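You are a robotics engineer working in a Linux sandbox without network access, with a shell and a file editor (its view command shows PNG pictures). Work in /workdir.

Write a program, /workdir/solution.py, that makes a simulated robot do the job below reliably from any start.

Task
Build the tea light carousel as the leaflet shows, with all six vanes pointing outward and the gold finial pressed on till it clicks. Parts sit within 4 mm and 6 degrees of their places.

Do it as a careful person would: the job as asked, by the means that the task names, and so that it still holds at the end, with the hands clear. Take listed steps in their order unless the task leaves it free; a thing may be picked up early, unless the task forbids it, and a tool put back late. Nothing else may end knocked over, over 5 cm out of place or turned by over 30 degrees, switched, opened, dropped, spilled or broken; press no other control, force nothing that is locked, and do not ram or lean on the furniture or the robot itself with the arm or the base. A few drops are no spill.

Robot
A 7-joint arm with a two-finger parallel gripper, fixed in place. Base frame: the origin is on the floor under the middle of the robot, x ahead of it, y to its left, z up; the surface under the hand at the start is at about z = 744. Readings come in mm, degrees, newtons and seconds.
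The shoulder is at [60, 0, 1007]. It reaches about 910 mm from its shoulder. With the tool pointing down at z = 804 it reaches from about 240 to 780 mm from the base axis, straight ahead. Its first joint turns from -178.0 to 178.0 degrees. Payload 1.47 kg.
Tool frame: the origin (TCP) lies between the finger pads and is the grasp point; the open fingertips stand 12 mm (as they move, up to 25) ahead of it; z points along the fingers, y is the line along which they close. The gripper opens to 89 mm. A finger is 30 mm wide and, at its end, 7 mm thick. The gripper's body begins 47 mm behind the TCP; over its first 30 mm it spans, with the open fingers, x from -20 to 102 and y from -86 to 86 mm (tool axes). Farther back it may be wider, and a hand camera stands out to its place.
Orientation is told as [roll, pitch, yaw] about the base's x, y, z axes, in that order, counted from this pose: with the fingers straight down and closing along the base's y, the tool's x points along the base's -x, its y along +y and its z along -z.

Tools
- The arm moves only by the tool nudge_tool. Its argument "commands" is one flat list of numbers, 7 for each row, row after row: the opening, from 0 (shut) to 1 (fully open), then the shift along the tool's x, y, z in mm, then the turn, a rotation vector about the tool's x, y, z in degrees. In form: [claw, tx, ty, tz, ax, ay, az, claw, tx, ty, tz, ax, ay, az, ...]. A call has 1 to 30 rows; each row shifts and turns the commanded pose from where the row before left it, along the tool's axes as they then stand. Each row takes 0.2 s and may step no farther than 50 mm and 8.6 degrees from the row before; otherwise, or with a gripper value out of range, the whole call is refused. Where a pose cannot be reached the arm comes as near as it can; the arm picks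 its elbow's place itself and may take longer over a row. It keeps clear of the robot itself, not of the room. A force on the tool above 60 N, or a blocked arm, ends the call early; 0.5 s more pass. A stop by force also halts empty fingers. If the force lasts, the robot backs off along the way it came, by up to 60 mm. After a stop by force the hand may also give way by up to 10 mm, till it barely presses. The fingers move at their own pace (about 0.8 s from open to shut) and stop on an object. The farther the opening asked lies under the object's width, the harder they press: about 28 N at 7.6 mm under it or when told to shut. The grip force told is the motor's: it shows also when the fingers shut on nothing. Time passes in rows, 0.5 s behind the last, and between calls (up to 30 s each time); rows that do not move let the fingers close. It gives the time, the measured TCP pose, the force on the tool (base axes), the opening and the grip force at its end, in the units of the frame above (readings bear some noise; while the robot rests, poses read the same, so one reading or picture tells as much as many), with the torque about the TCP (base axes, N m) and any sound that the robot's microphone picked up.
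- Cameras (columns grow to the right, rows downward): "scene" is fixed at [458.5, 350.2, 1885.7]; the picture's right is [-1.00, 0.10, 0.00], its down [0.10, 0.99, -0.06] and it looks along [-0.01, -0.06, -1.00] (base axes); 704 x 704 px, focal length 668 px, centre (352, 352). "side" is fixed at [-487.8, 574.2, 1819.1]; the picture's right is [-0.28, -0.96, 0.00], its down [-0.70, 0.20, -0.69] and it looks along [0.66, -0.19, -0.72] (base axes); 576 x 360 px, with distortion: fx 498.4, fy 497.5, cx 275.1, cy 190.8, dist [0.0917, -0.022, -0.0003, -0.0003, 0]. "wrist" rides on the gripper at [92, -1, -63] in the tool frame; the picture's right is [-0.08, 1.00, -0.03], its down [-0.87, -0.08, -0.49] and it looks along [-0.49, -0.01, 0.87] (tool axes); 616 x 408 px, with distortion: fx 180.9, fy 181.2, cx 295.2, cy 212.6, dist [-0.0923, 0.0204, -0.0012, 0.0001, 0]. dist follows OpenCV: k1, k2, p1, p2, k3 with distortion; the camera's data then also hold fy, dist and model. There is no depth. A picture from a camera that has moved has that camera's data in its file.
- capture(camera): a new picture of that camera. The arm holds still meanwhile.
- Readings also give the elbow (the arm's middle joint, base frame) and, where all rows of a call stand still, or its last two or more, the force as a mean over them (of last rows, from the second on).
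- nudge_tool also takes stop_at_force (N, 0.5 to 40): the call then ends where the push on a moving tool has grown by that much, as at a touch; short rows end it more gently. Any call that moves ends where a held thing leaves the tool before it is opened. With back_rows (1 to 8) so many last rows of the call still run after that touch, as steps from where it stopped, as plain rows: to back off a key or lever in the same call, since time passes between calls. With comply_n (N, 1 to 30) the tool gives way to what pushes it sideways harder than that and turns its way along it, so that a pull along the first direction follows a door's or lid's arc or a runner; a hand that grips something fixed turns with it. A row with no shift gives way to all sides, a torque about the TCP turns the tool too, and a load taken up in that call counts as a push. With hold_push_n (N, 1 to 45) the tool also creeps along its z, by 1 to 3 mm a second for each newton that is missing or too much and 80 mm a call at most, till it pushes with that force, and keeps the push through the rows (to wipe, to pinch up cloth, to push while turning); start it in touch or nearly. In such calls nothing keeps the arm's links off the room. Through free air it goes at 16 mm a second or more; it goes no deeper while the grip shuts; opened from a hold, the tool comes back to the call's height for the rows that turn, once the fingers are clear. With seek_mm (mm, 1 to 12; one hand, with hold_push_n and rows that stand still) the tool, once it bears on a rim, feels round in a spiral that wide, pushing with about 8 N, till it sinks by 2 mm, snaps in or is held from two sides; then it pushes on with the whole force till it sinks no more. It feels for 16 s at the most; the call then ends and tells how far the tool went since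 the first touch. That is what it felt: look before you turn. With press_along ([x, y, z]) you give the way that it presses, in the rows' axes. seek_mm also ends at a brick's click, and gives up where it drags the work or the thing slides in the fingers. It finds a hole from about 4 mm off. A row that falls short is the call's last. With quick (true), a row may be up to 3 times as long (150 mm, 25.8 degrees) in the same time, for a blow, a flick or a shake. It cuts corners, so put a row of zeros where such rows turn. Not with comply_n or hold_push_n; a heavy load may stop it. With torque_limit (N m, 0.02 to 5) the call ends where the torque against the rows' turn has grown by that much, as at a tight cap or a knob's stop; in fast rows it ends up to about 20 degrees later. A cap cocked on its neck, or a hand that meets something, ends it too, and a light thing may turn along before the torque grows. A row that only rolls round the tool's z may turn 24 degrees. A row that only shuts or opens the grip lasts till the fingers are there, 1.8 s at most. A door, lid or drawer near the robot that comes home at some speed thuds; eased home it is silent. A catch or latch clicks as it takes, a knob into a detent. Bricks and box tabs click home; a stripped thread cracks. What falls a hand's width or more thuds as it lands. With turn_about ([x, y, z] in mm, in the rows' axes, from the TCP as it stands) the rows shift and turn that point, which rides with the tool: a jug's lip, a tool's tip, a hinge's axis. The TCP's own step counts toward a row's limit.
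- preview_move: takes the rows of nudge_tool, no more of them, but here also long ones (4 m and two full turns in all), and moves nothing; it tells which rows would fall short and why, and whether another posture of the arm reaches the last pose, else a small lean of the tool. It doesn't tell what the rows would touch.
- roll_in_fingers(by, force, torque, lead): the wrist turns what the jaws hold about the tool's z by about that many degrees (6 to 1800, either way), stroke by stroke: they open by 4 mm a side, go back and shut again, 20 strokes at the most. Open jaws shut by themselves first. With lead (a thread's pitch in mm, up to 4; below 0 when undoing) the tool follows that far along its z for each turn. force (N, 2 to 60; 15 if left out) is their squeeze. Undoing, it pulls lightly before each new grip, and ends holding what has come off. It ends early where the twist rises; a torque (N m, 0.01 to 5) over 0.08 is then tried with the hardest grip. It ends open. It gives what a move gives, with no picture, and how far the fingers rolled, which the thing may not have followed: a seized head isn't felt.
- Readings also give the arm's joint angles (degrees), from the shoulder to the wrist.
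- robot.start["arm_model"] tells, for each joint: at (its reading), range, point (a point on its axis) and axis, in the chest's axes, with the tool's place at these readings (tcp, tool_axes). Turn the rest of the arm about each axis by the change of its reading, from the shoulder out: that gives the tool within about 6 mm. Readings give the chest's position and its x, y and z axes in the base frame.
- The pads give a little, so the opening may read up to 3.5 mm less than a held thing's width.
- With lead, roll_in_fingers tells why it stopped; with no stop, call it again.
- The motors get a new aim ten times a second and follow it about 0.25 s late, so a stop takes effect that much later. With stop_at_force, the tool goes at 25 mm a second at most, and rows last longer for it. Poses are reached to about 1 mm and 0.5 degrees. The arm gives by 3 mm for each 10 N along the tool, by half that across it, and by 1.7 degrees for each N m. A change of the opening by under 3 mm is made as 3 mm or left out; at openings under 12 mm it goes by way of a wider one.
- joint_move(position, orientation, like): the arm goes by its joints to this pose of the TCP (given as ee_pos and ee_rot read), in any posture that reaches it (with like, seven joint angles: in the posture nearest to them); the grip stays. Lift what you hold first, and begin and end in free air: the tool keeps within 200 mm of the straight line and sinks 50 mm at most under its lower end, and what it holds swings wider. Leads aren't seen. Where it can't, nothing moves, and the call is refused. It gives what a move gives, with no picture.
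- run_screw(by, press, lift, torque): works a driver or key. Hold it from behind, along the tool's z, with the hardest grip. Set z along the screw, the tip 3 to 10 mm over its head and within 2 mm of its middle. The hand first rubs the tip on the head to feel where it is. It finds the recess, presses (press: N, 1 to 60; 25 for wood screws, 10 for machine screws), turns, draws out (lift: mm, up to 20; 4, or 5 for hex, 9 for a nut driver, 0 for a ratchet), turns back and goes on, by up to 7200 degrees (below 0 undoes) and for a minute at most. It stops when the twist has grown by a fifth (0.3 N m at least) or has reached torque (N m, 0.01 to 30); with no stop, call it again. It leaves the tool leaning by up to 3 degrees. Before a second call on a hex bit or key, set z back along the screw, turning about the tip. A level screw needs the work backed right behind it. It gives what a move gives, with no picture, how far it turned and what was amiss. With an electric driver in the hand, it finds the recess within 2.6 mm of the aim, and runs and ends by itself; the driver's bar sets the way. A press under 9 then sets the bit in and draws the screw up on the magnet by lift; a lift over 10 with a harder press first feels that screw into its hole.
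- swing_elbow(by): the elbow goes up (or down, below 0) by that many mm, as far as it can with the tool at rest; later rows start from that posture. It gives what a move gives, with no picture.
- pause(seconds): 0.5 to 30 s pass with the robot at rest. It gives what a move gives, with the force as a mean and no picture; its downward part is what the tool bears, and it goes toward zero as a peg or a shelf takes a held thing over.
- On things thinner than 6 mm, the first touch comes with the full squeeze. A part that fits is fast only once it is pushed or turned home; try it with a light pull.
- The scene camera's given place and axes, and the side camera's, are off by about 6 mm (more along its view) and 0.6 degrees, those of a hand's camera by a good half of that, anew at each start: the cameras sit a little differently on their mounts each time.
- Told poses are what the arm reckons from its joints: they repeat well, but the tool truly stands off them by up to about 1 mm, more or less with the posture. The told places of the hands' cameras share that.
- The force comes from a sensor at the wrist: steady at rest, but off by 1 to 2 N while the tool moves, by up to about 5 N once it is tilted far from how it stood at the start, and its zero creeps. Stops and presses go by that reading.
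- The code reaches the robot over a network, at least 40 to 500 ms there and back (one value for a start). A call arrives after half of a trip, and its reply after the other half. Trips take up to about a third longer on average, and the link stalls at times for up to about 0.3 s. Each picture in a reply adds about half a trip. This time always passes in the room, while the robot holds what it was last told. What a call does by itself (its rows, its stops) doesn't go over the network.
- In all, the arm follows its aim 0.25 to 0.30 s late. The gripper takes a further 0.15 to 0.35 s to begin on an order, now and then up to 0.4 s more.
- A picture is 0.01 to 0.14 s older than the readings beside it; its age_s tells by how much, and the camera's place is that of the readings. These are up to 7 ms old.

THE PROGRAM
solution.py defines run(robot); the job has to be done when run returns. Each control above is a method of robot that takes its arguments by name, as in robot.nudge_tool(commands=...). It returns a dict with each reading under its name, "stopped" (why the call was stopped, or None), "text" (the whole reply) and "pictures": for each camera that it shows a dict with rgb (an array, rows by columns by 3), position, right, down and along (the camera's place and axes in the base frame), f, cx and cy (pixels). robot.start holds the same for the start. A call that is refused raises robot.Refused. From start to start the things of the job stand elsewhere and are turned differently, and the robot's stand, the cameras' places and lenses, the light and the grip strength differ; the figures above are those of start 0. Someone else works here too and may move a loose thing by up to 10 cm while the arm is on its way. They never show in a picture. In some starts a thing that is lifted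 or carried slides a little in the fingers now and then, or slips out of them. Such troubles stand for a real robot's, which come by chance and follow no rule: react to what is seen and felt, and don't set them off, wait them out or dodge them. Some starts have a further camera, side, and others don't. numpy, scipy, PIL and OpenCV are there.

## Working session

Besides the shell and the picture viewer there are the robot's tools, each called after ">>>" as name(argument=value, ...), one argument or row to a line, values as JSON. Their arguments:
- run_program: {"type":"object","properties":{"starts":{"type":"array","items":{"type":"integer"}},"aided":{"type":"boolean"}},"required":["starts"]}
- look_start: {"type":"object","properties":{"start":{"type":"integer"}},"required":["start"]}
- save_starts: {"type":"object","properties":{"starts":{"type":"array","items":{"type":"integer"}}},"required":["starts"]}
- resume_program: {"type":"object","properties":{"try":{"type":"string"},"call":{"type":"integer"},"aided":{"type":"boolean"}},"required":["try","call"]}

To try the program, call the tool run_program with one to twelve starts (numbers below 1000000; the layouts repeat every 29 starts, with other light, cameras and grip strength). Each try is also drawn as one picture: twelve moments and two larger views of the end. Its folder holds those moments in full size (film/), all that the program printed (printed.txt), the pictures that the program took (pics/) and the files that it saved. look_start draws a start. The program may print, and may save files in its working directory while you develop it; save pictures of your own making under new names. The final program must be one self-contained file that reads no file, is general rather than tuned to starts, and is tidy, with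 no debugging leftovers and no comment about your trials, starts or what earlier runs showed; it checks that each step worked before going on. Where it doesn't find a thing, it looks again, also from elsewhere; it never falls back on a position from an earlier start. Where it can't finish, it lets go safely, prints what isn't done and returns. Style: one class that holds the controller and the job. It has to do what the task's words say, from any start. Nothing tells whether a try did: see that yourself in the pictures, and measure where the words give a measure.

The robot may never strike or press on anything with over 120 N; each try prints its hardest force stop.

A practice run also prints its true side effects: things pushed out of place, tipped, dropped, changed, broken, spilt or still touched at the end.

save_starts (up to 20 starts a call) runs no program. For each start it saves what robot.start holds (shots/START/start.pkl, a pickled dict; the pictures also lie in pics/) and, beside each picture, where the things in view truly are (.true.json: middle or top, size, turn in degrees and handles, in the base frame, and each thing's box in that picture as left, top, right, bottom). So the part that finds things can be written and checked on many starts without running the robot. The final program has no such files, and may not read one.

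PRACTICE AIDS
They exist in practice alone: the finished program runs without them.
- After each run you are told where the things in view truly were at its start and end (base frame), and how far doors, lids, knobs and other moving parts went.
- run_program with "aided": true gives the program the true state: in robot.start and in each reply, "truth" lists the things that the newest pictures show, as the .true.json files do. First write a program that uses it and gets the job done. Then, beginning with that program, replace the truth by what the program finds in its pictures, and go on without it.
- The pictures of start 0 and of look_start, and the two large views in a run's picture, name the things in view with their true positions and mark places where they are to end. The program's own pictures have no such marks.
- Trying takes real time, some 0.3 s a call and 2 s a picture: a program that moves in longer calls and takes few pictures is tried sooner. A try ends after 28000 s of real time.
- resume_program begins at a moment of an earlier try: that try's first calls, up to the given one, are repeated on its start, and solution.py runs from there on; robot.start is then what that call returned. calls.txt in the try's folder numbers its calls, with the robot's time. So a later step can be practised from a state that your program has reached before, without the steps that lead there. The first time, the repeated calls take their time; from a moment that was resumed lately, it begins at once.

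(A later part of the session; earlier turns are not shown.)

View /workdir/v/a.png

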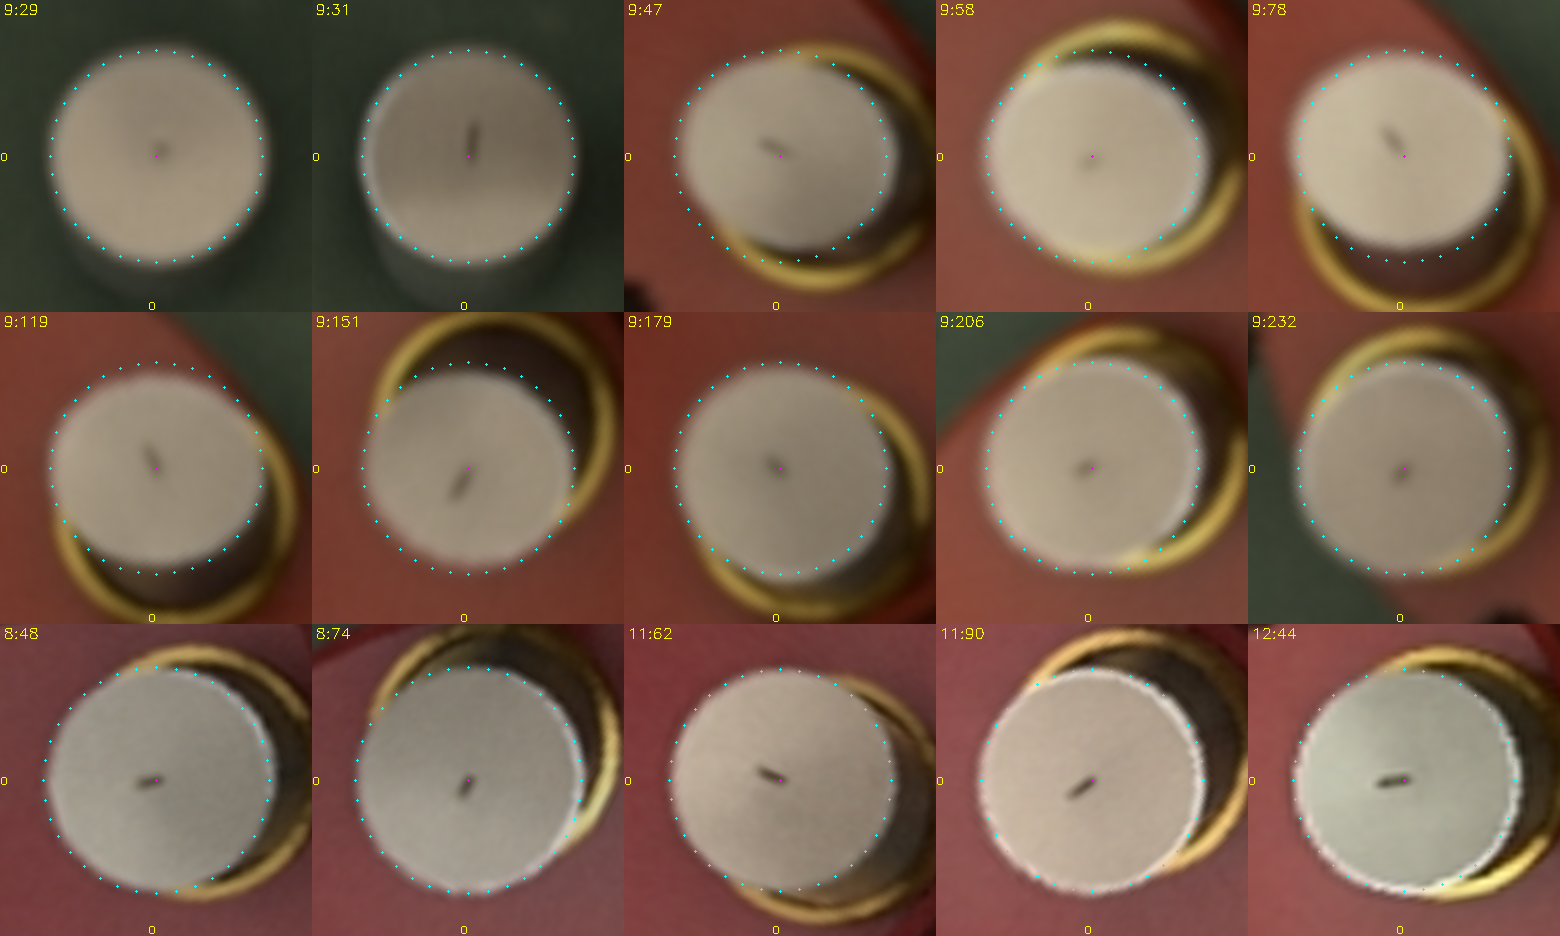

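```bash
cd /workdir && sed -n 32,47p runs/021_start9/calls.txt | tr '\n' ';'; echo; dev/x "
R=Run((21,9))
for n,e in R.L.items():
    b=e['after']
    if n<240 and b['held'] is not None: print(n,b['width'],round(b['opening'],2),b['in_hand'][0], round(b['in_hand'][0][2]-tip_ahead(b['width']),2))
"; dev/w 21 9 155 235 | grep -E "feel|fing"; grep -n "touch" runs/021_start9/printed.txt | head -8; ls runs/021_start9; for d in runs/02[01]_*; do n=$(grep -m1 "===== spindle" $d/printed.txt | cut -d' ' -f1); echo -n "$d "; head -$n $d/calls.txt | awk '{printf "%s", substr($4,1,1)}'; echo; done
```

```text
32 72.2 s nudge_tool;33 74.3 s nudge_tool;34 74.5 s capture;35 77.4 s nudge_tool;36 82.0 s nudge_tool;37 83.7 s nudge_tool;38 85.9 s nudge_tool;39 86.1 s capture;40 88.7 s nudge_tool;41 88.9 s capture;42 92.2 s nudge_tool;43 92.4 s capture;44 96.1 s nudge_tool;45 97.3 s nudge_tool;46 99.5 s nudge_tool;47 99.7 s capture;
34 33.2 30.83 [-0.28  0.9  29.62] 5.05
39 33.2 30.83 [-0.4   0.75 29.7 ] 5.13
41 33.2 30.83 [-0.33  0.67 29.63] 5.06
43 33.2 30.83 [-0.33  0.65 29.61] 5.04
106 33.6 30.83 [ 6.4   0.06 30.98] 6.44
111 33.6 30.83 [ 5.16  0.84 30.35] 5.81
113 33.6 30.83 [ 5.16  1.16 30.34] 5.8
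115 33.6 30.83 [ 5.09  1.11 30.43] 5.88
137 34.0 30.83 [ 5.65 -0.22 30.94] 6.42
143 34.0 30.83 [ 5.51  0.21 30.95] 6.43
145 34.0 30.83 [ 5.45  0.27 30.99] 6.48
147 34.0 30.83 [ 5.47  0.38 31.01] 6.49
166 33.6 30.83 [-0.31  0.16 29.45] 4.91
171 33.6 30.83 [-0.49  0.44 29.53] 4.98
173 33.6 30.83 [-0.4   0.32 29.55] 5.01
175 33.6 30.83 [-0.3   0.32 29.44] 4.9
193 33.6 30.83 [-0.53  0.31 29.83] 5.29
198 33.6 30.83 [-0.66  0.4  29.92] 5.37
200 33.6 30.83 [-0.55  0.4  30.  ] 5.45
202 33.6 30.83 [-0.55  0.36 29.82] 5.27
219 33.2 30.83 [-7.05  0.38 31.27] 6.7
224 33.2 30.83 [-7.08  0.46 31.33] 6.75
226 33.2 30.83 [-7.1   0.3  31.33] 6.76
228 33.2 30.83 [-7.    0.34 31.32] 6.74
164 feel True off [-0.17 0.26 -0.23] F [-0.5, 0.2, -0.1]
165 fingers 30.83 33.6 6.4 F [-0.3, 0.0, 0.1]
176 feel False off [ 0.16 -0.87 2.94] F [-0.4, -0.1, 0.1]
177 fingers 40.33 40.0 0.1 F [-0.4, -0.1, 0.0]
191 feel True off [-0.41 -0.24 0.12] F [-0.5, 0.0, 0.0]
192 fingers 30.83 33.6 6.8 F [-0.4, -0.1, 0.1]
203 feel False off [0.5 0.01 2.85] F [-0.6, -0.1, 0.1]
204 fingers 40.33 40.0 0.1 F [-0.4, -0.3, -0.4]
217 feel True off [ 0.39 -0.32 -0.05] F [-0.4, 0.0, -0.3]
218 fingers 30.83 33.2 7.6 F [-0.4, 0.1, -0.3]
229 feel False off [ 0.33 -0.24 2.35] F [-0.2, -0.1, -0.2]
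230 fingers 40.33 40.7 0.1 F [-0.2, 0.1, -0.2]
21:  ! 44 stopped in row 11: touch [] [-0.1, 0.1, 0.9]
63:  ! 116 stopped in row 10: touch [] [-0.7, 0.2, 0.5]
79:  ! 148 stopped in row 11: touch [] [-0.1, 0.1, 0.3]
91:  ! 176 stopped in row 10: touch [] [-0.4, -0.1, 0.1]
106:  ! 203 stopped in row 11: touch [] [-0.6, -0.1, 0.1]
120:  ! 229 stopped in row 11: touch [] [-0.2, -0.1, -0.2]
226:  ! 469 stopped in row 13: touch [] [0.3, -0.3, 1.3]
240:  ! 498 stopped in row 17: touch [] [0.2, -0.3, 1.1]
calls.txt
film
film.png
log.pkl
pics
printed.txt
solution.py
start.pkl
runs/020_start2 jcjcjcjcjcjcjcjcjjccjcnncncnncnnnncncncnnncnjncnncncnncnnnncncncnnncnjjncnncncnncnnnncncncnnncnjncnncnncncnncnnnncncncnnnc
runs/020_start4 jjcjjncnjcjcjcjcjcjcjjccjcnncnncncnncnnnncncncnnncjcnncncnncnnnncncncnnncnjncnncncnncnnnncncncnnncnjncnncncnncnnnncncncnnnc
runs/020_start5 jjnncjcjcjcjcjcjcjcjjnncnncjcnncncnncnnnncncncnnncnjncnncncnncnnnncncncnnncjcnncncnncnnnncncncnnncjcnncncnncnnnncncncnnnc
runs/020_start6 jcjjjcjcjcjcjcjcjcjjccjjcnncncnncnnnncncncnnncnjncnncncnncnnnncncncnnncnjncnncncnncnnnncncncnnncnjncnncncnncnnnncncncnnnc
runs/021_start10 jnncjcjcjcjcjcjcjcjnncnncjcnncncnncnnnncncncnnncnncjcnncncnncnnnncncncnnncnncnjncnncncnncnnnncncncnnncnncnjncnncncnncnnnncncncnnncnnc
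runs/021_start11 jcjjcjjjcjcjncjcjcjcjcjjccjjcjjcnjjncnjncnncncnncnnnncncncnnncnncnjncnncncnncnnnncncncnnncnncjcnncncnncnnnncncncnnncnncjcnncncnncnnnncncncnnncncncnnncnnc
runs/021_start12 jcjcjcjcjcjcjcjcjjjccjcnncncnncnnnncncncnnncnncjcnncncnncnnnncncncnnncnncnjncnncncnncnnnncncncnnncnncnjncnncncnncnnnncncncnnncnnc
runs/021_start7 jnncjcjcjcjcjcjcjcjnncnncjcnncncnncnnnncncncnnncnncnjncnncncnncnnnncncncnnncnncnjncnncnncncnncnnnncncncnnncnncjcnncncnncnnnncncncnnncncncnnncnnc
runs/021_start8 jnncjcjcjcjcjcjcjcjnncnncjcnncncnncnnnncncncnnncnncjcnncncnncnnnncncncnnncnncnjncnncncnncnnnncncncnnncnncnjncnncncnncnnnncncncnnncnnc
runs/021_start9 jjjcjncnjcjcjcjcjcjcjjccjcnncncnncnnnncncncnnncnncjcnncnncjncnnnnnjjcjjncnncjcnnncnnnnnjjcjjncnncjcnnncnncnnnncncncnnncnncjcnncnncnnncnncnnnnncncncnnncnncnjncnncncnncnnnncncncnnncnncnncnncncnncnnnncncncnnncnncjcnncncnncnnnncncncnnncnnc
```

```bash
cd /workdir && python3 - <<'EOF'
import glob,re,numpy as np
W={'tea':37.9,'spindle':14,'turntable':26,'tree':21.9,'hub':57,'finial':19.9,'vane':10}
for d in sorted(glob.glob('runs/01[2359]_*')+glob.glob('runs/02[01]_*')):
    out={};free=[];sc=None
    for l in open(d+'/printed.txt'):
        w=l.split()
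        if 'calibrated' in l: sc=float(w[3])
        if '=====' in l: part=w[3]
        if len(w)>5 and w[2]=='fingers':
            o,wd,f=map(float,w[3:6])
            if f>4 and wd>3: out.setdefault(part,[]).append((wd-W[part]*sc,f))
            elif f<1: free.append(wd-o)
    if out: print(d[5:],sc,' '.join('%s %.1f/%.0f'%(k[:4],*np.median(v,0)) for k,v in out.items()),'free %.1f'%np.median(free))
EOF
```

```text
Traceback (most recent call last):
  File "<stdin>", line 10, in <module>
ValueError: could not convert string to float: '[-1.37'
```

```bash
cd /workdir && cat > dev/grips <<'EOF'
#!/usr/bin/env python3
import glob,re,sys,numpy as np
W={'tea':37.9,'spindle':14,'turntable':26,'tree':21.9,'hub':57,'finial':19.9,'vane':10}
for d in sorted(sum([glob.glob(f'/workdir/runs/{int(a):03d}_*') for a in sys.argv[1:]],[])):
    out={};free=[];sc=None
    for l in open(d+'/printed.txt'):
        w=l.split()
        if 'calibrated' in l: sc=float(w[3])
        if '=====' in l: part=w[3]
        if len(w)>6 and w[2]=='fingers' and w[6]=='F':
            o,wd,f=map(float,w[3:6])
            if f>2 and wd>3: out.setdefault(part,[]).append((wd-W[part]*sc,f))
            elif f<1: free.append(wd-o)
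    if out: print(d[14:],sc,' '.join('%s %.1f/%.0f'%(k[:4],*np.median(v,0)) for k,v in out.items()),'free %.1f'%np.median(free))
EOF
chmod +x dev/grips; dev/grips 12 13 15 19 20 21
```

```text
012_start0 0.965 tea -0.2/11 spin 0.1/29 turn 0.1/28 tree -0.0/28 hub 0.6/28 fini -0.2/28 free -0.1
012_start1 0.981 tea -0.5/15 spin -0.0/28 turn -1.0/28 tree 0.1/28 hub 0.5/27 fini 0.2/28 free -0.2
012_start2 0.943 tea -0.2/11 spin -0.0/27 turn -0.0/27 tree -0.0/28 hub 0.9/28 fini -0.1/28 free 0.0
013_start0 0.965 spin -0.3/28 hub 0.6/28 fini -0.2/28 vane 1.2/28 free -0.1
013_start1 0.982 spin -0.0/28 hub 0.2/28 fini 0.2/28 vane 1.0/28 free -0.0
013_start3 0.972 spin -0.0/26 hub 0.6/26 fini 0.3/26 vane 1.1/26 free -0.0
015_start2 0.942 tea -0.2/12 spin 0.0/28 turn 0.0/28 tree 0.3/28 hub 1.0/27 fini -0.0/28 vane 0.9/28 free 0.1
015_start3 0.974 tea -0.5/10 spin -0.3/26 turn -0.1/26 tree -0.0/26 hub 0.8/26 fini -0.2/27 vane 1.1/26 free -0.1
015_start5 0.985 tea -0.0/13 spin -0.3/28 turn -0.8/28 tree -0.2/28 hub 0.3/28 fini -0.3/28 free -0.2
015_start6 0.935 tea -0.6/13 spin -0.4/28 turn -0.3/27 tree -0.1/28 hub 0.2/28 fini 0.1/29 vane 0.9/28 free -0.3
019_start1 0.982 tea -0.5/15 spin -0.0/28 turn 0.2/28 tree -0.2/28 hub 0.4/28 fini 0.2/28 vane 1.0/28 free -0.1
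020_start2 0.941 tea -0.2/11 spin 0.0/28 turn 0.0/28 tree 0.3/28 hub 1.1/27 fini -0.0/28 vane 0.9/28 free 0.0
020_start4 0.989 tea -0.3/10 spin -0.2/28 turn -0.9/28 tree -0.1/28 hub 0.4/27 fini -0.3/28 vane 0.9/28 free -0.1
020_start5 0.987 tea -0.1/13 spin -0.3/28 turn -0.9/28 tree -0.2/28 hub -0.2/28 fini -0.3/28 vane 1.0/28 free -0.2
020_start6 0.935 tea -0.6/12 spin -0.4/28 turn -0.3/28 tree -0.3/28 hub 0.1/28 fini 0.1/28 vane 0.9/28 free -0.3
021_start10 0.939 tea -0.8/13 spin -0.0/28 turn -1.4/28 tree -0.1/28 hub 0.6/28 fini -0.1/28 vane 0.8/28 free 0.0
021_start11 0.974 tea -0.1/15 spin -0.0/28 turn -0.9/28 tree -0.1/28 hub 0.4/28 fini -0.3/28 vane 1.1/28 free -0.0
021_start12 0.977 tea -0.5/10 spin -0.1/28 turn -1.0/27 tree -0.3/28 hub 0.0/28 fini 0.2/28 vane 1.0/28 free -0.1
021_start7 0.974 tea -0.3/13 spin -0.1/28 turn -0.1/28 tree -0.0/28 hub 0.9/28 fini 0.1/28 vane 1.1/28 free -0.0
021_start8 0.992 tea -1.4/7 spin -0.2/28 turn -0.9/28 tree -0.0/28 hub 0.7/28 fini -0.1/27 vane 0.9/28 free -0.1
021_start9 0.932 tea -1.7/7 spin 0.2/24 turn 0.2/24 tree -0.0/24 hub 0.5/24 fini 0.3/24 vane 1.1/24 free 0.1
```

```bash
cd /workdir && dev/x "
R=Run((21,11))
for n,e in R.L.items():
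    if 420<n<448: print(n,e['cam'],e['before']['width'],e['before']['opening'])
many([(21,11,437,'hub',400),(21,11,513,'vane',110),(21,12,451,'vane',90),(21,8,528,'vane',90)],size=420)
"; dev/w 21 11 494 522; dev/w 21 8 528 535; dev/w 21 12 451 458
```

```text
423 wrist 10.8 0
429 scene 10.8 0
433 scene 10.8 0
437 wrist 10.8 0
439 wrist 10.8 0
444 wrist 16.8 16.737615609027443
447 wrist 16.8 16.737615609027443
494 bearer [-0.43 -1.86 -0.05] [ 0.22 -0.35 -1.26] tilt [ 0.74 -0.16] [0.65 0.63]
494 seat 0.72 [ 0.62 -0.23 0. ] [-1.95 4.37 0.12]
494 ===== vane
494 plan True inf cpu 0.0
494 plan False 7.49 az -154 z [-0.12 0.15 -0.98] gc 4.8 cpu 0.5
499 recognise vane {} True 0.78 [ 505. -269. 752.] [-86.42 -19.16 1.97] 0.86
499 plan True inf cpu 0.4
499 plan False inf cpu 0.7
499 DRAG [ 504.87 -268.85 752.33]
502 feel True off [ 0.84 -0.01 2.53] F [0.2, 0.6, 2.2]
vane (4 to go): the fingers missed the vane.
503 feel True off [ 0.24 -0.21 0.33] F [0.1, 0.3, -0.7]
507 survey {}
507 ===== vane
507 plan True inf cpu 0.4
507 plan False inf cpu 0.7
513 recognise vane {} True 0.89 [ 505. -269. 752.] [ 0.12 -0.17 -0. ] 0.86
513 plan True inf cpu 0.4
513 plan False inf cpu 0.7
513 DRAG [ 504.99 -269.02 752.33]
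516 feel False off [ 0.52 -0.17 2.73] F [0.2, 0.3, 2.8]
vane (4 to go): the arm did not get through (out of reach).
519 feel True off [-0.36 0.76 0.8 ] F [0.4, 0.3, -0.4]
522 survey {}
522 ===== vane
522 plan True 9.96 az 23 z [ 0. -0.42 -0.91] gc 2.3 cpu 1.5
528 recognise vane {} True 0.956 [172. 780. 750.] [ 0.38 -0.77 0. ] 0.86
528 plan True inf cpu 0.0
528 plan False 7.22 az -15 z [-0.05 0.42 -0.91] gc 5.4 cpu 0.3
531 feel True off [-0.05 -0.95 0.49] F [-0.4, 0.2, -0.2]
532 fingers 0.0 0.0 22.9 F [-0.2, 0.6, 5.6]
533 fingers 22.33 22.0 0.1 F [-0.5, 0.4, -0.1]
vane (1 to go): the fingers missed the vane.
534 feel False off [-0.71 -1.95 -6. ] F [-0.5, 0.2, -0.1]
REFUSED 536 joint_move it found no way there; nothing moved
451 recognise vane {} True 1.11 [ 632. -177. 759.] [-0.92 0.46 1.94] 0.86
451 plan True inf cpu 0.4
451 plan False 20.74 az 72 z [-0.27 -0.09 -0.96] gc 12.5 cpu 0.6
454 feel True off [0.4 0.76 0.21] F [0.7, -0.5, 0.2]
455 fingers 0.0 0.0 21.7 F [0.8, 1.2, 10.8]
456 fingers 21.98 22.4 0.0 F [0.0, -0.6, 2.8]
vane (3 to go): the fingers missed the vane.
457 feel False off [-2.2 -0.33 -7.59] F [0.8, -0.5, -0.1]
```

View /workdir/v/a.png

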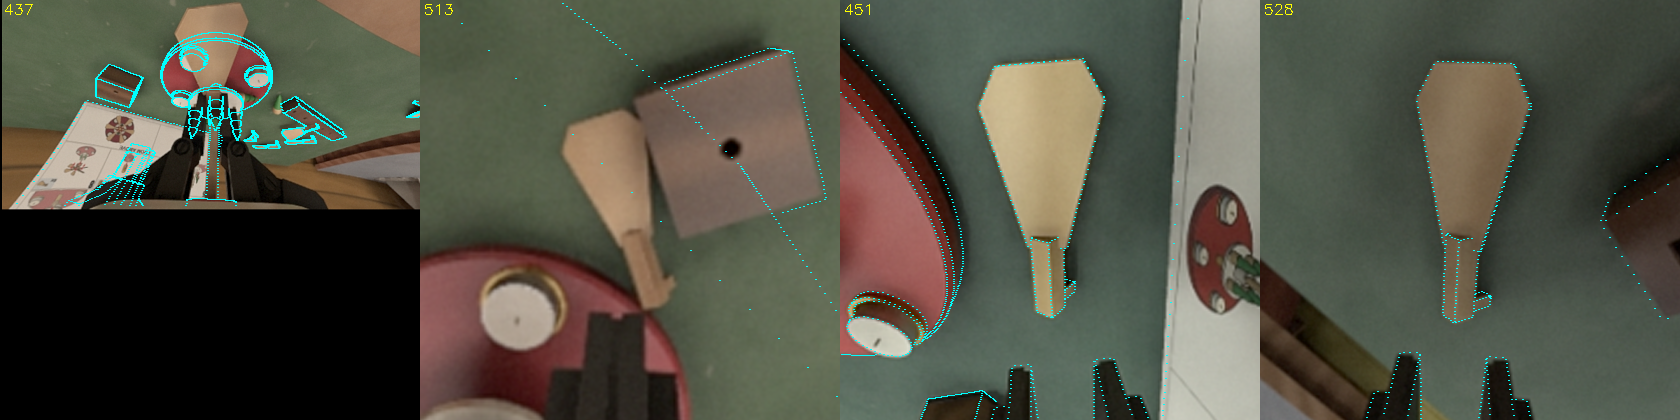

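```bash
cd /workdir/dev && wc -l *.py && cat head.py geom.py shapes.py
```

```text
    36 base.py
    32 col.py
    96 dbg.py
    67 dims.py
    14 dims2.py
    17 dims3.py
    21 dims4.py
    11 ed.py
    22 expl.py
    36 fit0.py
   134 geom.py
   123 head.py
   219 job1.py
   334 job2.py
   396 job3.py
    85 kin.py
     6 mk.py
     7 mont.py
   201 shapes.py
    21 t1.py
    20 t2.py
    13 t3.py
     9 t4.py
    28 t5.py
     8 t6.py
    16 t7.py
    72 tl.py
   266 view.py
    38 view0.py
  2348 total
import copy
import re
from collections import Counter, namedtuple
from contextlib import suppress
from functools import cached_property, lru_cache, partial
from itertools import islice, product

import cv2
import numpy as np
from scipy.optimize import least_squares
from scipy.spatial import ConvexHull, cKDTree
from scipy.spatial.transform import Rotation

UP = np.array([0.0, 0.0, 1.0])
FINGERS_DOWN = np.diag([-1.0, 1.0, -1.0])
FULL_OPENING = 88.8

# The kit's measures in mm for a base of 224 mm, each from its part's own origin.
BASE_TOP, RING_TOP, SOCKET_TOP, RING_ORBIT = 19.7, 24.5, 49.5, 85.0
SPINDLE_FOOT, COLLAR_TOP, SHAFT_TOP, PIN_TOP, BLOCK_TOP = 34.0, 7.0, 141.6, 171.1, 40.0
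DISC_TOP, PEG_TOP, PEG_ORBIT = 5.9, 14.6, 35.0
HUB_TOP, HOLE_ORBIT, FINIAL_TOP, BALL_RADIUS = 15.8, 20.0, 44.9, 9.65
STEM_HALF, VANE_PEG = 5.9, 19.4

# Colour classes: mean and spread of log(R/G), log(B/G) and log(G), each taken against the table's.
PAINTS = [
    ("table", (0.00, 0.00, 0.00), (0.06, 0.09, 0.25)),
    ("table", (0.04, -0.03, -0.45), (0.07, 0.11, 0.35)),
    ("green", (-0.47, -0.46, 0.00), (0.17, 0.19, 0.45)),
    ("red", (1.10, 0.18, -0.50), (0.22, 0.16, 0.42)),
    ("red", (0.72, 0.13, 0.05), (0.11, 0.12, 0.24)),
    ("wood", (0.37, -0.09, 0.55), (0.07, 0.10, 0.25)),
    ("wood", (0.43, -0.24, 0.15), (0.07, 0.11, 0.28)),
    ("brown", (0.50, 0.00, -0.45), (0.10, 0.13, 0.36)),
    ("brown", (0.41, 0.07, 0.00), (0.06, 0.08, 0.22)),
    ("gold", (0.45, -0.85, 0.20), (0.12, 0.35, 0.50)),
    ("white", (0.22, 0.15, 0.75), (0.05, 0.08, 0.28)),
    ("grey", (0.18, 0.15, -0.40), (0.07, 0.10, 0.70)),
]

ROUND = ("base", "turntable", "hub", "spindle", "tea light", "tree", "finial")

# How far a thing may stray in x, y, z (mm) and about them (degrees), on the table or on other things.
SLIDING = (5, 5, 0.05, 0.02, 0.02, 5)
LEANING = (5, 5, 5, 8, 8, 5)

# By how much the fingers open to let go of a part.
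RELEASE = 5.0

# Where a part is offered to its seat, in mm toward the camera and across; a new look precedes each group.
SEARCH = ([(0, 0)], [(0, 0), (1.3, 0), (-1.3, 0)], [(0, 1.3), (0, -1.3), (2.6, 0), (-2.6, 0)])

# How often one step is tried.
TRIES = 12

Fit = namedtuple("Fit", "pose support supports covariance")

# The tool's pose in the part's frame; short is how far above its seat the part has to be let go.
Grasp = namedtuple("Grasp", "pose width opening short cost firm")

# The leaflet's steps in their order: where each part sits on its bearer, and how deep it goes in.
Seat = namedtuple("Seat", "bearer height orbit depth")
STEPS = {
    "tea light": Seat("base", BASE_TOP, RING_ORBIT, RING_TOP - BASE_TOP),
    "spindle": Seat("base", BASE_TOP + SPINDLE_FOOT, 0, SOCKET_TOP - BASE_TOP),
    "turntable": Seat("spindle", COLLAR_TOP, 0, PIN_TOP - COLLAR_TOP),
    "tree": Seat("turntable", DISC_TOP, PEG_ORBIT, PEG_TOP - DISC_TOP),
    "hub": Seat("spindle", SHAFT_TOP, 0, PIN_TOP - SHAFT_TOP),
    "finial": Seat("hub", HUB_TOP, 0, PIN_TOP - SHAFT_TOP - HUB_TOP),
    "vane": Seat("hub", HUB_TOP + STEM_HALF, HOLE_ORBIT, VANE_PEG - STEM_HALF),
}


class Trouble(Exception):
    """A step did not go as planned."""


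def unit(v):
    return v / np.maximum(np.linalg.norm(v, axis=-1, keepdims=True), 1e-12)


def best(scored):
    """Of (score, anything) pairs, the one with the highest score."""
    return max(scored, key=lambda pair: pair[0])


def turn(vector):
    """Rotation matrix of a rotation vector in degrees."""
    return Rotation.from_rotvec(vector, degrees=True).as_matrix()


def turn_of(R):
    return Rotation.from_matrix(R).as_rotvec(degrees=True)


def rx(a):
    return turn([a, 0, 0])


def ry(a):
    return turn([0, a, 0])


def rz(a):
    return turn([0, 0, a])


def toward(azimuth):
    a = np.radians(azimuth)
    return np.stack([np.cos(a), np.sin(a), 0 * a], -1)


def azimuth_of(v):
    return float(np.degrees(np.arctan2(v[1], v[0])))


def wrap(angle, period=360.0):
    return (angle + period / 2) % period - period / 2


def hand(azimuth, lean=0.0):
    """Fingers down with the camera toward the azimuth; a positive lean lowers the camera."""
    return rz(azimuth) @ np.diag([1.0, -1.0, -1.0]) @ ry(-lean)
class Pose:
    """A place and axes; poses chain with @."""

    def __init__(self, p=(0, 0, 0), R=None):
        self.p = np.array(p, float)
        self.R = np.eye(3) if R is None else np.array(R, float)

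    def __matmul__(self, other):
        return Pose(self.p + self.R @ other.p, self.R @ other.R)

    def __call__(self, points):
        return np.asarray(points, float) @ self.R.T + self.p

    def inv(self):
        return Pose(-self.p @ self.R, self.R.T)

    def shifted(self, by):
        return Pose(self.p + by, self.R)

    def raised(self, by):
        return self.shifted(by * UP)

    def twisted(self, twist):
        """Shifted by twist[:3] and turned about its own place by twist[3:], in outer axes."""
        return Pose(self.p + twist[:3], turn(twist[3:]) @ self.R)


class Solid:
    """A convex body lofted through polygons, with points along its edges."""

    def __init__(self, rings, paint, pitch=2.0, mark=False):
        rings = np.array(rings, float)
        self.rings, self.paint, self.pitch, self.mark = rings, paint, pitch, mark
        self.corners = rings.reshape(-1, 3)
        self.middle = middle = self.corners.mean(0)
        self.radius = np.linalg.norm(self.corners - middle, axis=1).max()
        after = np.roll(rings, -1, 1)

        def outward(normals, at):
            return unit(normals) * np.sign(((at - middle) * normals).sum(-1, keepdims=True))

        sides = outward(np.cross(after[1:] - rings[:-1], rings[1:] - after[:-1]), rings[:-1])
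        ends = rings[[0, -1]]
        caps = outward(np.cross(ends, np.roll(ends, -1, 1)).sum(1), ends[:, 0])
        self.normals = np.vstack([sides.reshape(-1, 3), caps])
        self.offsets = (self.normals * np.vstack([rings[:-1].reshape(-1, 3), ends[:, 0]])).sum(1)
        tiers = np.concatenate([np.broadcast_to(caps[0], sides[:1].shape), sides,
                                np.broadcast_to(caps[1], sides[:1].shape)])
        around = np.stack([rings, after, tiers[:-1], tiers[1:]], 2)
        along = np.stack([rings[:-1], rings[1:], sides, np.roll(sides, 1, 1)], 2)
        if mark:
            edges = around[-1][:, [0, 1, 3, 3]]
        else:
            edges = np.vstack([around.reshape(-1, 4, 3), along.reshape(-1, 4, 3)])
        counts = np.maximum(1, (np.linalg.norm(edges[:, 1] - edges[:, 0], axis=1) / pitch + 0.437).astype(int))
        share = np.concatenate([(np.arange(n) + 0.5) / n for n in counts])[:, None]
        a, b, left, right = np.repeat(edges, counts, 0).transpose(1, 0, 2)
        self.edges = np.stack([a + share * (b - a), unit(b - a), left, right], 1)

    def placed(self, pose):
        return Solid(pose(self.rings), self.paint, self.pitch, self.mark)

    def distance(self, points):
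        return (points @ self.normals.T - self.offsets).max(-1)

    def hides(self, points, eye, grow):
        """Which points this body, grown by so much, hides from the eye."""
        start = points @ self.normals.T - self.offsets - grow
        slope = (eye - points) @ self.normals.T
        at = -start / np.where(np.abs(slope) < 1e-9, 1e-9, slope)
        enters = np.where(slope <= -1e-9, at, 0).max(1, initial=0)
        leaves = np.where(slope > -1e-9, at, 1).min(1, initial=1)
        return enters < leaves


def lathe(profile, paint, at=(0, 0), sides=None, **more):
    """A round body from (radius, height) pairs."""
    sides = sides or int(np.clip(10 * np.sqrt(max(r for r, _ in profile)) + 0.37, 16, 96))
    circle = toward(np.arange(sides) * 360 / sides)
    return Solid([r * circle + [at[0], at[1], z] for r, z in profile], paint, **more)


def prism(outline, low, high, paint, **more):
    return Solid([[(x, y, z) for x, y in outline] for z in (low, high)], paint, **more)


def box(xs, ys, zs, paint, **more):
    return prism([(xs[0], ys[0]), (xs[1], ys[0]), (xs[1], ys[1]), (xs[0], ys[1])], *zs, paint, **more)


def round_hole(radius, z, at=(0, 0)):
    return lathe([(radius, z - 0.1), (radius, z)], "hole", at, mark=True)


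def square_hole(x, half, z):
    return box((x - half, x + half), (-half, half), (z - 0.1, z), "hole", mark=True)


class Shape:
    """A union of convex bodies, with the rims of its holes as marks. Edges count up to span from its axis."""

    def __init__(self, parts, scale=1.0, creases=True, span=np.inf):
        self.parts = [Solid(s.rings * scale, s.paint, s.pitch * scale, s.mark) for s in parts]
        self.solids = [s for s in self.parts if not s.mark]
        edges = np.vstack([s.edges for s in self.parts])
        paints = np.concatenate([[s.paint] * len(s.edges) for s in self.parts])
        near = np.hypot(*edges[:, 0, :2].T) < span
        self.edges, self.paints = edges[near], paints[near]
        fold = (self.edges[:, 2] * self.edges[:, 3]).sum(1)
        self.sharp = creases & (fold < 0.82) | (self.paints == "hole")
        self.corners = np.vstack([s.corners for s in self.solids])
        self.middle = (self.corners.min(0) + self.corners.max(0)) / 2
        self.radius = np.linalg.norm(self.corners - self.middle, axis=1).max()

    def hides(self, points, eye, grow):
        hidden, rays = np.zeros(len(points), bool), unit(points - eye)
        for solid in self.solids:
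            to_middle = solid.middle - eye
            ask = ~hidden & (to_middle @ to_middle - (rays @ to_middle) ** 2 < (solid.radius + 2 * abs(grow)) ** 2)
            if ask.any():
                hidden[ask] = solid.hides(points[ask], eye, grow)
        return hidden

    def seen_edges(self, pose, view, blockers=(), among=True):
        """Indices of the edge points that show as lines in the view."""
        eye = pose.inv()(view.at)
        facing = ((eye - self.edges[:, :1]) * self.edges[:, 2:]).sum(2) > 0
        index = np.flatnonzero(among & np.where(self.sharp, facing.any(1), facing[:, 0] != facing[:, 1]))
        index = index[view.shows(pose(self.edges[index, 0]))]
        index = index[~self.hides(self.edges[index, 0], eye, -0.12)]
        for shape, place in blockers:
            local = place.inv()
            index = index[~shape.hides((local @ pose)(self.edges[index, 0]), local(view.at), 1.2)]
        return index
def ball(radius, z):
    return [(max(radius * np.cos(a), 0.05), z + radius * np.sin(a)) for a in np.radians(np.arange(-90, 91, 15))]


def resting(z=0.0, pitch=0.0, roll=0.0):
    return Pose([0, 0, z], ry(pitch) @ rx(roll))


class Kind:
    """One sort of thing: its shape, its main colour and the ways in which it can lie.

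    period is the turn about its own z that leaves it unchanged, 0 for any turn."""

    def __init__(self, name, scale, parts, paint, count=1, period=0, rests=(resting(),), face=None):
        self.name, self.paint, self.count, self.period = name, paint, count, period
        self.shape = Shape(parts, scale)
        self.rests = [Pose(rest.p * scale, rest.R) for rest in rests]
        painted = Shape(face, scale).solids if face else [s for s in self.shape.solids if s.paint == paint]
        self.face = [np.vstack([s.corners, s.edges[::7, 0]]) for s in painted]

    def centred(self, rest):
        """A way of lying, with the thing's middle over the origin."""
        return rest.shifted(-rest(self.shape.middle) * [1, 1, 0])

    def yaws(self, rest, spot):
        """The turns that are worth trying for one that lies at a spot."""
        if self.name == "leaflet":
            return azimuth_of(spot) + np.arange(-70, 71, 10)
        if rest.R[2, 2] < 0.9999:
            return np.arange(0, 360, 10)
        return [0] if self.name in ROUND else np.arange(0, self.period, 10)


def make_kinds(scale):
    """The kit and the things around it, in mm for a base of 224 mm."""
    quarters = toward(np.arange(0, 360, 90))
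    base = [lathe([(112, 0), (112, 16.5), (109.3, 19.7)], "red"),
            lathe([(9, 19.7), (9, SOCKET_TOP)], "gold"), round_hole(5.95, SOCKET_TOP)]
    for at in RING_ORBIT * quarters:
        base += [lathe([(23.05, 19.7), (23.05, 24.5)], "gold", at), round_hole(20.6, 24.5, at)]
    spindle = [lathe([(3, -SPINDLE_FOOT), (4, 2 - SPINDLE_FOOT), (4, 0)], "gold"), lathe([(12, 0), (12, COLLAR_TOP)], "wood"),
               lathe([(7, COLLAR_TOP), (7, SHAFT_TOP - 2), (6, SHAFT_TOP)], "wood", pitch=3),
               lathe([(3.9, SHAFT_TOP), (3.9, PIN_TOP - 2), (2.9, PIN_TOP)], "gold")]
    turntable = [lathe([(48.9, 0), (48.9, DISC_TOP)], "white"), lathe([(13, DISC_TOP), (13, 27.7)], "white"),
                 round_hole(7.5, 27.7)]
    turntable += [lathe([(2.9, DISC_TOP), (2.9, PEG_TOP - 1), (2.3, PEG_TOP)], "wood", at)
                  for at in PEG_ORBIT * quarters]
    tree = [lathe([(10.95, 0), (10.95, 16)], "wood"), lathe([(10.65, 16), (6, 29.7)], "green"),
            lathe([(8.9, 29.7), (3.95, 43.7)], "green"), lathe([(6.8, 43.7), (0.6, 58)], "green")]
    hub = [lathe([(28.5, 0), (28.5, HUB_TOP)], "red")]
    hub += [square_hole(HOLE_ORBIT, half, z).placed(Pose(R=rz(a)))
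            for a in range(0, 360, 60) for half, z in ((4.65, HUB_TOP), (3.5, HUB_TOP - 1.3))]
    finial = [lathe([(9.95, 0), (9.95, 24), (5.4, 26.8)], "gold"), lathe(ball(BALL_RADIUS, FINIAL_TOP - BALL_RADIUS), "gold")]
    square = np.array([(-1, -1, 0), (1, -1, 0), (1, 1, 0), (-1, 1, 0)])
    blade = [(31.4, -9), (88.1, -22.8), (100, -14.9), (100, 14.9), (88.1, 22.8), (31.4, 9)]
    vane = [box((-4.9, 37.1), (-5, 5), (-STEM_HALF, STEM_HALF), "wood"),
            Solid([half * square - z * UP for half, z in ((2.3, VANE_PEG), (3, VANE_PEG - 1), (3, STEM_HALF))], "wood"),
            prism(blade, -1, 1, "wood").placed(Pose(R=rx(30)))]
    leaflet, sheet = ([Solid([[(0, y, 0), (156, y, 257), (x, y, z)] for y in (-212, 212)], "white", pitch=10)]
                      for x, z in ((290, 0), (157, 256)))
    kinds = [
        Kind("leaflet", 1.0, leaflet, "white", period=360, face=sheet),
        Kind("base", scale, base, "red", period=90),
        Kind("rack", scale, [box((-150, 150), (-22, 22), (-13, 13), "brown", pitch=4)], "brown", period=180,
             rests=(resting(13), resting(22, roll=90))),
        Kind("block", scale, [box((-35.5, 35.5), (-35.5, 35.5), (0, BLOCK_TOP), "brown")], "brown", period=90),
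        Kind("turntable", scale, turntable, "white", period=90),
        Kind("hub", scale, hub, "red", period=60),
        Kind("spindle", scale, spindle, "wood", rests=(resting(BLOCK_TOP), resting(12.2, 92.1))),
        Kind("vane", scale, vane, "wood", 6, 360,
             (resting(18.6, 10, -29), resting(16.6, 7.4, -41), resting(32, 2), resting(6.5, -7.4, -80),
              resting(7.2, 0, 165.3), resting(7.7, 0, 133))),
        Kind("tea light", scale, [lathe([(18.95, 0), (18.95, 15.4)], "white")], "white", 4,
             face=[lathe([(18.95, 14), (18.95, 15.4)], "white")]),
        Kind("tree", scale, tree, "green", 4, rests=(resting(), resting(13.1, 98.4))),
        Kind("finial", scale, finial, "gold", rests=(resting(9.95, 90), resting())),
    ]
    return {kind.name: kind for kind in kinds}


def tip_ahead(opening):
    """How far the fingertips stand ahead of the TCP; they swing on 55 mm links."""
    return np.sqrt(55**2 - (opening / 2 - 9) ** 2) - 29.9


@lru_cache(maxsize=None)
def gripper_shape(opening):
    """Fingers, links and body in the tool frame."""
    half, tip = opening / 2, tip_ahead(opening)
    swing = np.arcsin((half - 9) / 55) + np.radians(26.5)
    inner = [(half + 1, tip - 41), (half + 15, tip - 41), (half + 16, tip - 50), (27, -77), (13, -77)]
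    outer = [(half + 15, tip - 42), (half + 31, tip - 56), (35 + 58 * np.sin(swing), 58 * np.cos(swing) - 91), (38, -96)]
    parts = []
    for side in (1, -1):
        parts += [box((-15, 15), (side * half, side * (half + 6.5)), (tip - 41, tip), "pad"),
                  box((-8, 8), (side * (half + 6), side * (half + 13)), (tip - 44, tip - 12), "grey")]
        parts += [Solid([[(x, side * y, z) for y, z in outline] for x in (-width, width)], "grey")
                  for outline, width in ((inner, 15), (outer, 7))]
    parts.append(Solid([[(-x, -52, z), (x, -52, z), (x, 52, z), (-x, 52, z)] for x, z in ((21, -45), (38, -150))], "white"))
    parts.append(box((-56, -28), (-27, 27), (-122, -80), "grey"))
    return Shape(parts)


def skin(solids, pitch=7.0):
    """Points all over the surfaces of convex bodies."""
    points = []
    for solid in solids:
        spans = [np.arange(lo + 0.5, hi, pitch) for lo, hi in zip(solid.corners.min(0), solid.corners.max(0))]
        grid = np.stack(np.meshgrid(*spans), -1).reshape(-1, 3)
        depth = grid @ solid.normals.T - solid.offsets
        nearest, depth = depth.argmax(1), depth.max(1)
        shell = (depth < 0) & (depth > -pitch)
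        creases = solid.edges[(solid.edges[:, 2] * solid.edges[:, 3]).sum(1) < 0.82, 0]
        points += [(grid - depth[:, None] * solid.normals[nearest])[shell], solid.corners, creases[::3]]
    return np.vstack(points)


def round_grasps(name, scale, lying):
    """Grasps across a round part, with the tool leaning in the part's x-z plane."""
    radius, low, along, play = {"tea light": (18.95, 5.6, 8, 12), "spindle": (7, 114, 100, 14),
                                "turntable": (13, 7.6, 16, 12), "tree": (10.95, 2.8, 7, 10),
                                "hub": (28.5, 3.5, 8, 10), "finial": (9.95, 6, 10, 10)}[name]
    width, grasps = 2 * radius * scale, []
    leans = (45, 53, 61, 75, 90, 105, 120) if lying else (34, 40) if name == "turntable" else (0, 10, 18, 26, 34)
    for lean in sorted({side * lean for lean in leans for side in (1, -1)}):
        R = hand(0, lean)
        reach, sink = 15 * np.abs(R[[0, 2], 0])
        if lying:
            tip = [np.sign(lean) * (reach + 2.2 - width / 2), 0, along * scale]
        else:
            tip = [np.sign(lean) * (-1 if name == "turntable" else -5), 0, low * scale + sink]
        grasps.append(Grasp(Pose(tip - tip_ahead(width) * R[:, 2], R), width, width + play,
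                            max(0, 1.8 + sink - tip[2]), (lean / 45) ** 2 + 0.2 * (lean < 0), abs(lean) < 65))
    return grasps


def vane_grasps(shape):
    """Grasps on a vane's stem or peg that miss the rest of it.

    The firm ones lie on the stem's flats, from above. From below, only those that lean far can turn the vane over."""
    stem, peg, blade = skin(shape.solids[:1], 1.0), skin(shape.solids[1:2], 1.0), skin(shape.solids[2:], 2.0)
    neck, grasps = blade[:, 0].min(), []
    ways = [*product((0, 180), (0, 6, 12), range(-40, 41, 10), (-1, 0.5, 2, 3.5), [neck - 17.5]),
            *product((0, 180), (20, 30, 42), range(-30, 31, 10), (2, 3.5, 5, 6.5), (neck - 17.5, neck - 13)),
            *product((0, 180), (52, 62, 70, 80), range(-30, 31, 10), (-2, -0.5, 1, 2.5, 4), (neck - 17.5, neck - 11.5)),
            *product([0], (180, 187), (-48, -55, -62), range(-13, -7), [neck - 10]),
            *product((0, 180), [180], range(-30, 31, 15), range(-6, 3, 2), [neck - 17.5]),
            *product((90, 270), range(135, 226, 15), [0], (-7.5, -9), [0])]
    for side, roll, lean, depth, along in ways:
        part, rest, askew = (peg, stem, 0) if side % 180 else (stem, np.vstack([peg, blade]), abs(wrap(roll, 90)))
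        tip = Pose(R=rx(roll)) @ Pose([along, 0, -depth], hand(side, lean))
        part, rest = tip.inv()(part), tip.inv()(rest)
        width, slack = np.ptp(part[:, 1]), 1.5 if askew > 15 else 0
        held = part[(np.abs(part[:, 0]) < 15) & (part[:, 2] < -slack), 1]
        area = min((held > width / 2 - 1.5).sum(), (held < 1.5 - width / 2).sum())
        in_the_way = (np.abs(rest[:, 0]) < 16.5) & (rest[:, 2] < 0.5) & (np.abs(rest[:, 1]) > width / 2 + slack)
        if area > 28 and not in_the_way.any():
            cost = 300 / area + 0.06 * askew + (lean / 35) ** 2 + (side > 0) + 20 * (roll > 90 and lean > -45)
            firm = roll < 15 and area > 90
            grasps.append(Grasp(tip @ Pose(-tip_ahead(width) * UP), width, width + 7, 0, cost, firm))
    return grasps


class Thing:
    """A thing on the table. Once built in, it has a bearer and a slot on it."""

    def __init__(self, kind, pose):
        self.kind, self.name = kind, kind.name
        self.seen_close = False
        self.bearer = self.slot = None
        self.riders = []
        self.pose = pose
        self.move_to(pose)

    def move_to(self, pose):
        """Takes the riders along, and notes the room that the thing and all that is under it take up."""
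        for rider in self.riders:
            rider.move_to(pose @ self.pose.inv() @ rider.pose)
        self.pose, self.middle, self.columns = pose, pose(self.kind.shape.middle), []
        for solid in self.kind.shape.solids:
            corners = pose(solid.corners)
            corners = np.vstack([corners, corners - 400 * UP])
            faces = np.unique(ConvexHull(corners).equations.round(5), axis=0)
            self.columns.append((corners.min(0), corners.max(0), faces))

    def with_riders(self):
        """The shape of the thing together with what sits on it."""
        riders = [solid.placed(self.pose.inv() @ rider.pose) for rider in self.riders for solid in rider.kind.shape.solids]
        return Shape(self.kind.shape.parts + riders, span=self.kind.shape.radius + 20)

    def distance(self, points, margins, far):
        """The least distance of points, each less its margin, as long as it is under far."""
        near = np.hypot(*(points - self.middle)[:, :2].T) < self.kind.shape.radius + margins + far
        points, margins, least = points[near], margins[near], far
        for low, high, faces in self.columns if near.any() else ():
            outside = np.maximum(low - points, points - high).max(1)
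            near = outside < margins + least
            if near.any():
                gaps = np.maximum((points[near] @ faces[:, :3].T + faces[:, 3]).max(1), outside[near])
                least = min(least, (gaps - margins[near]).min())
        return least
```

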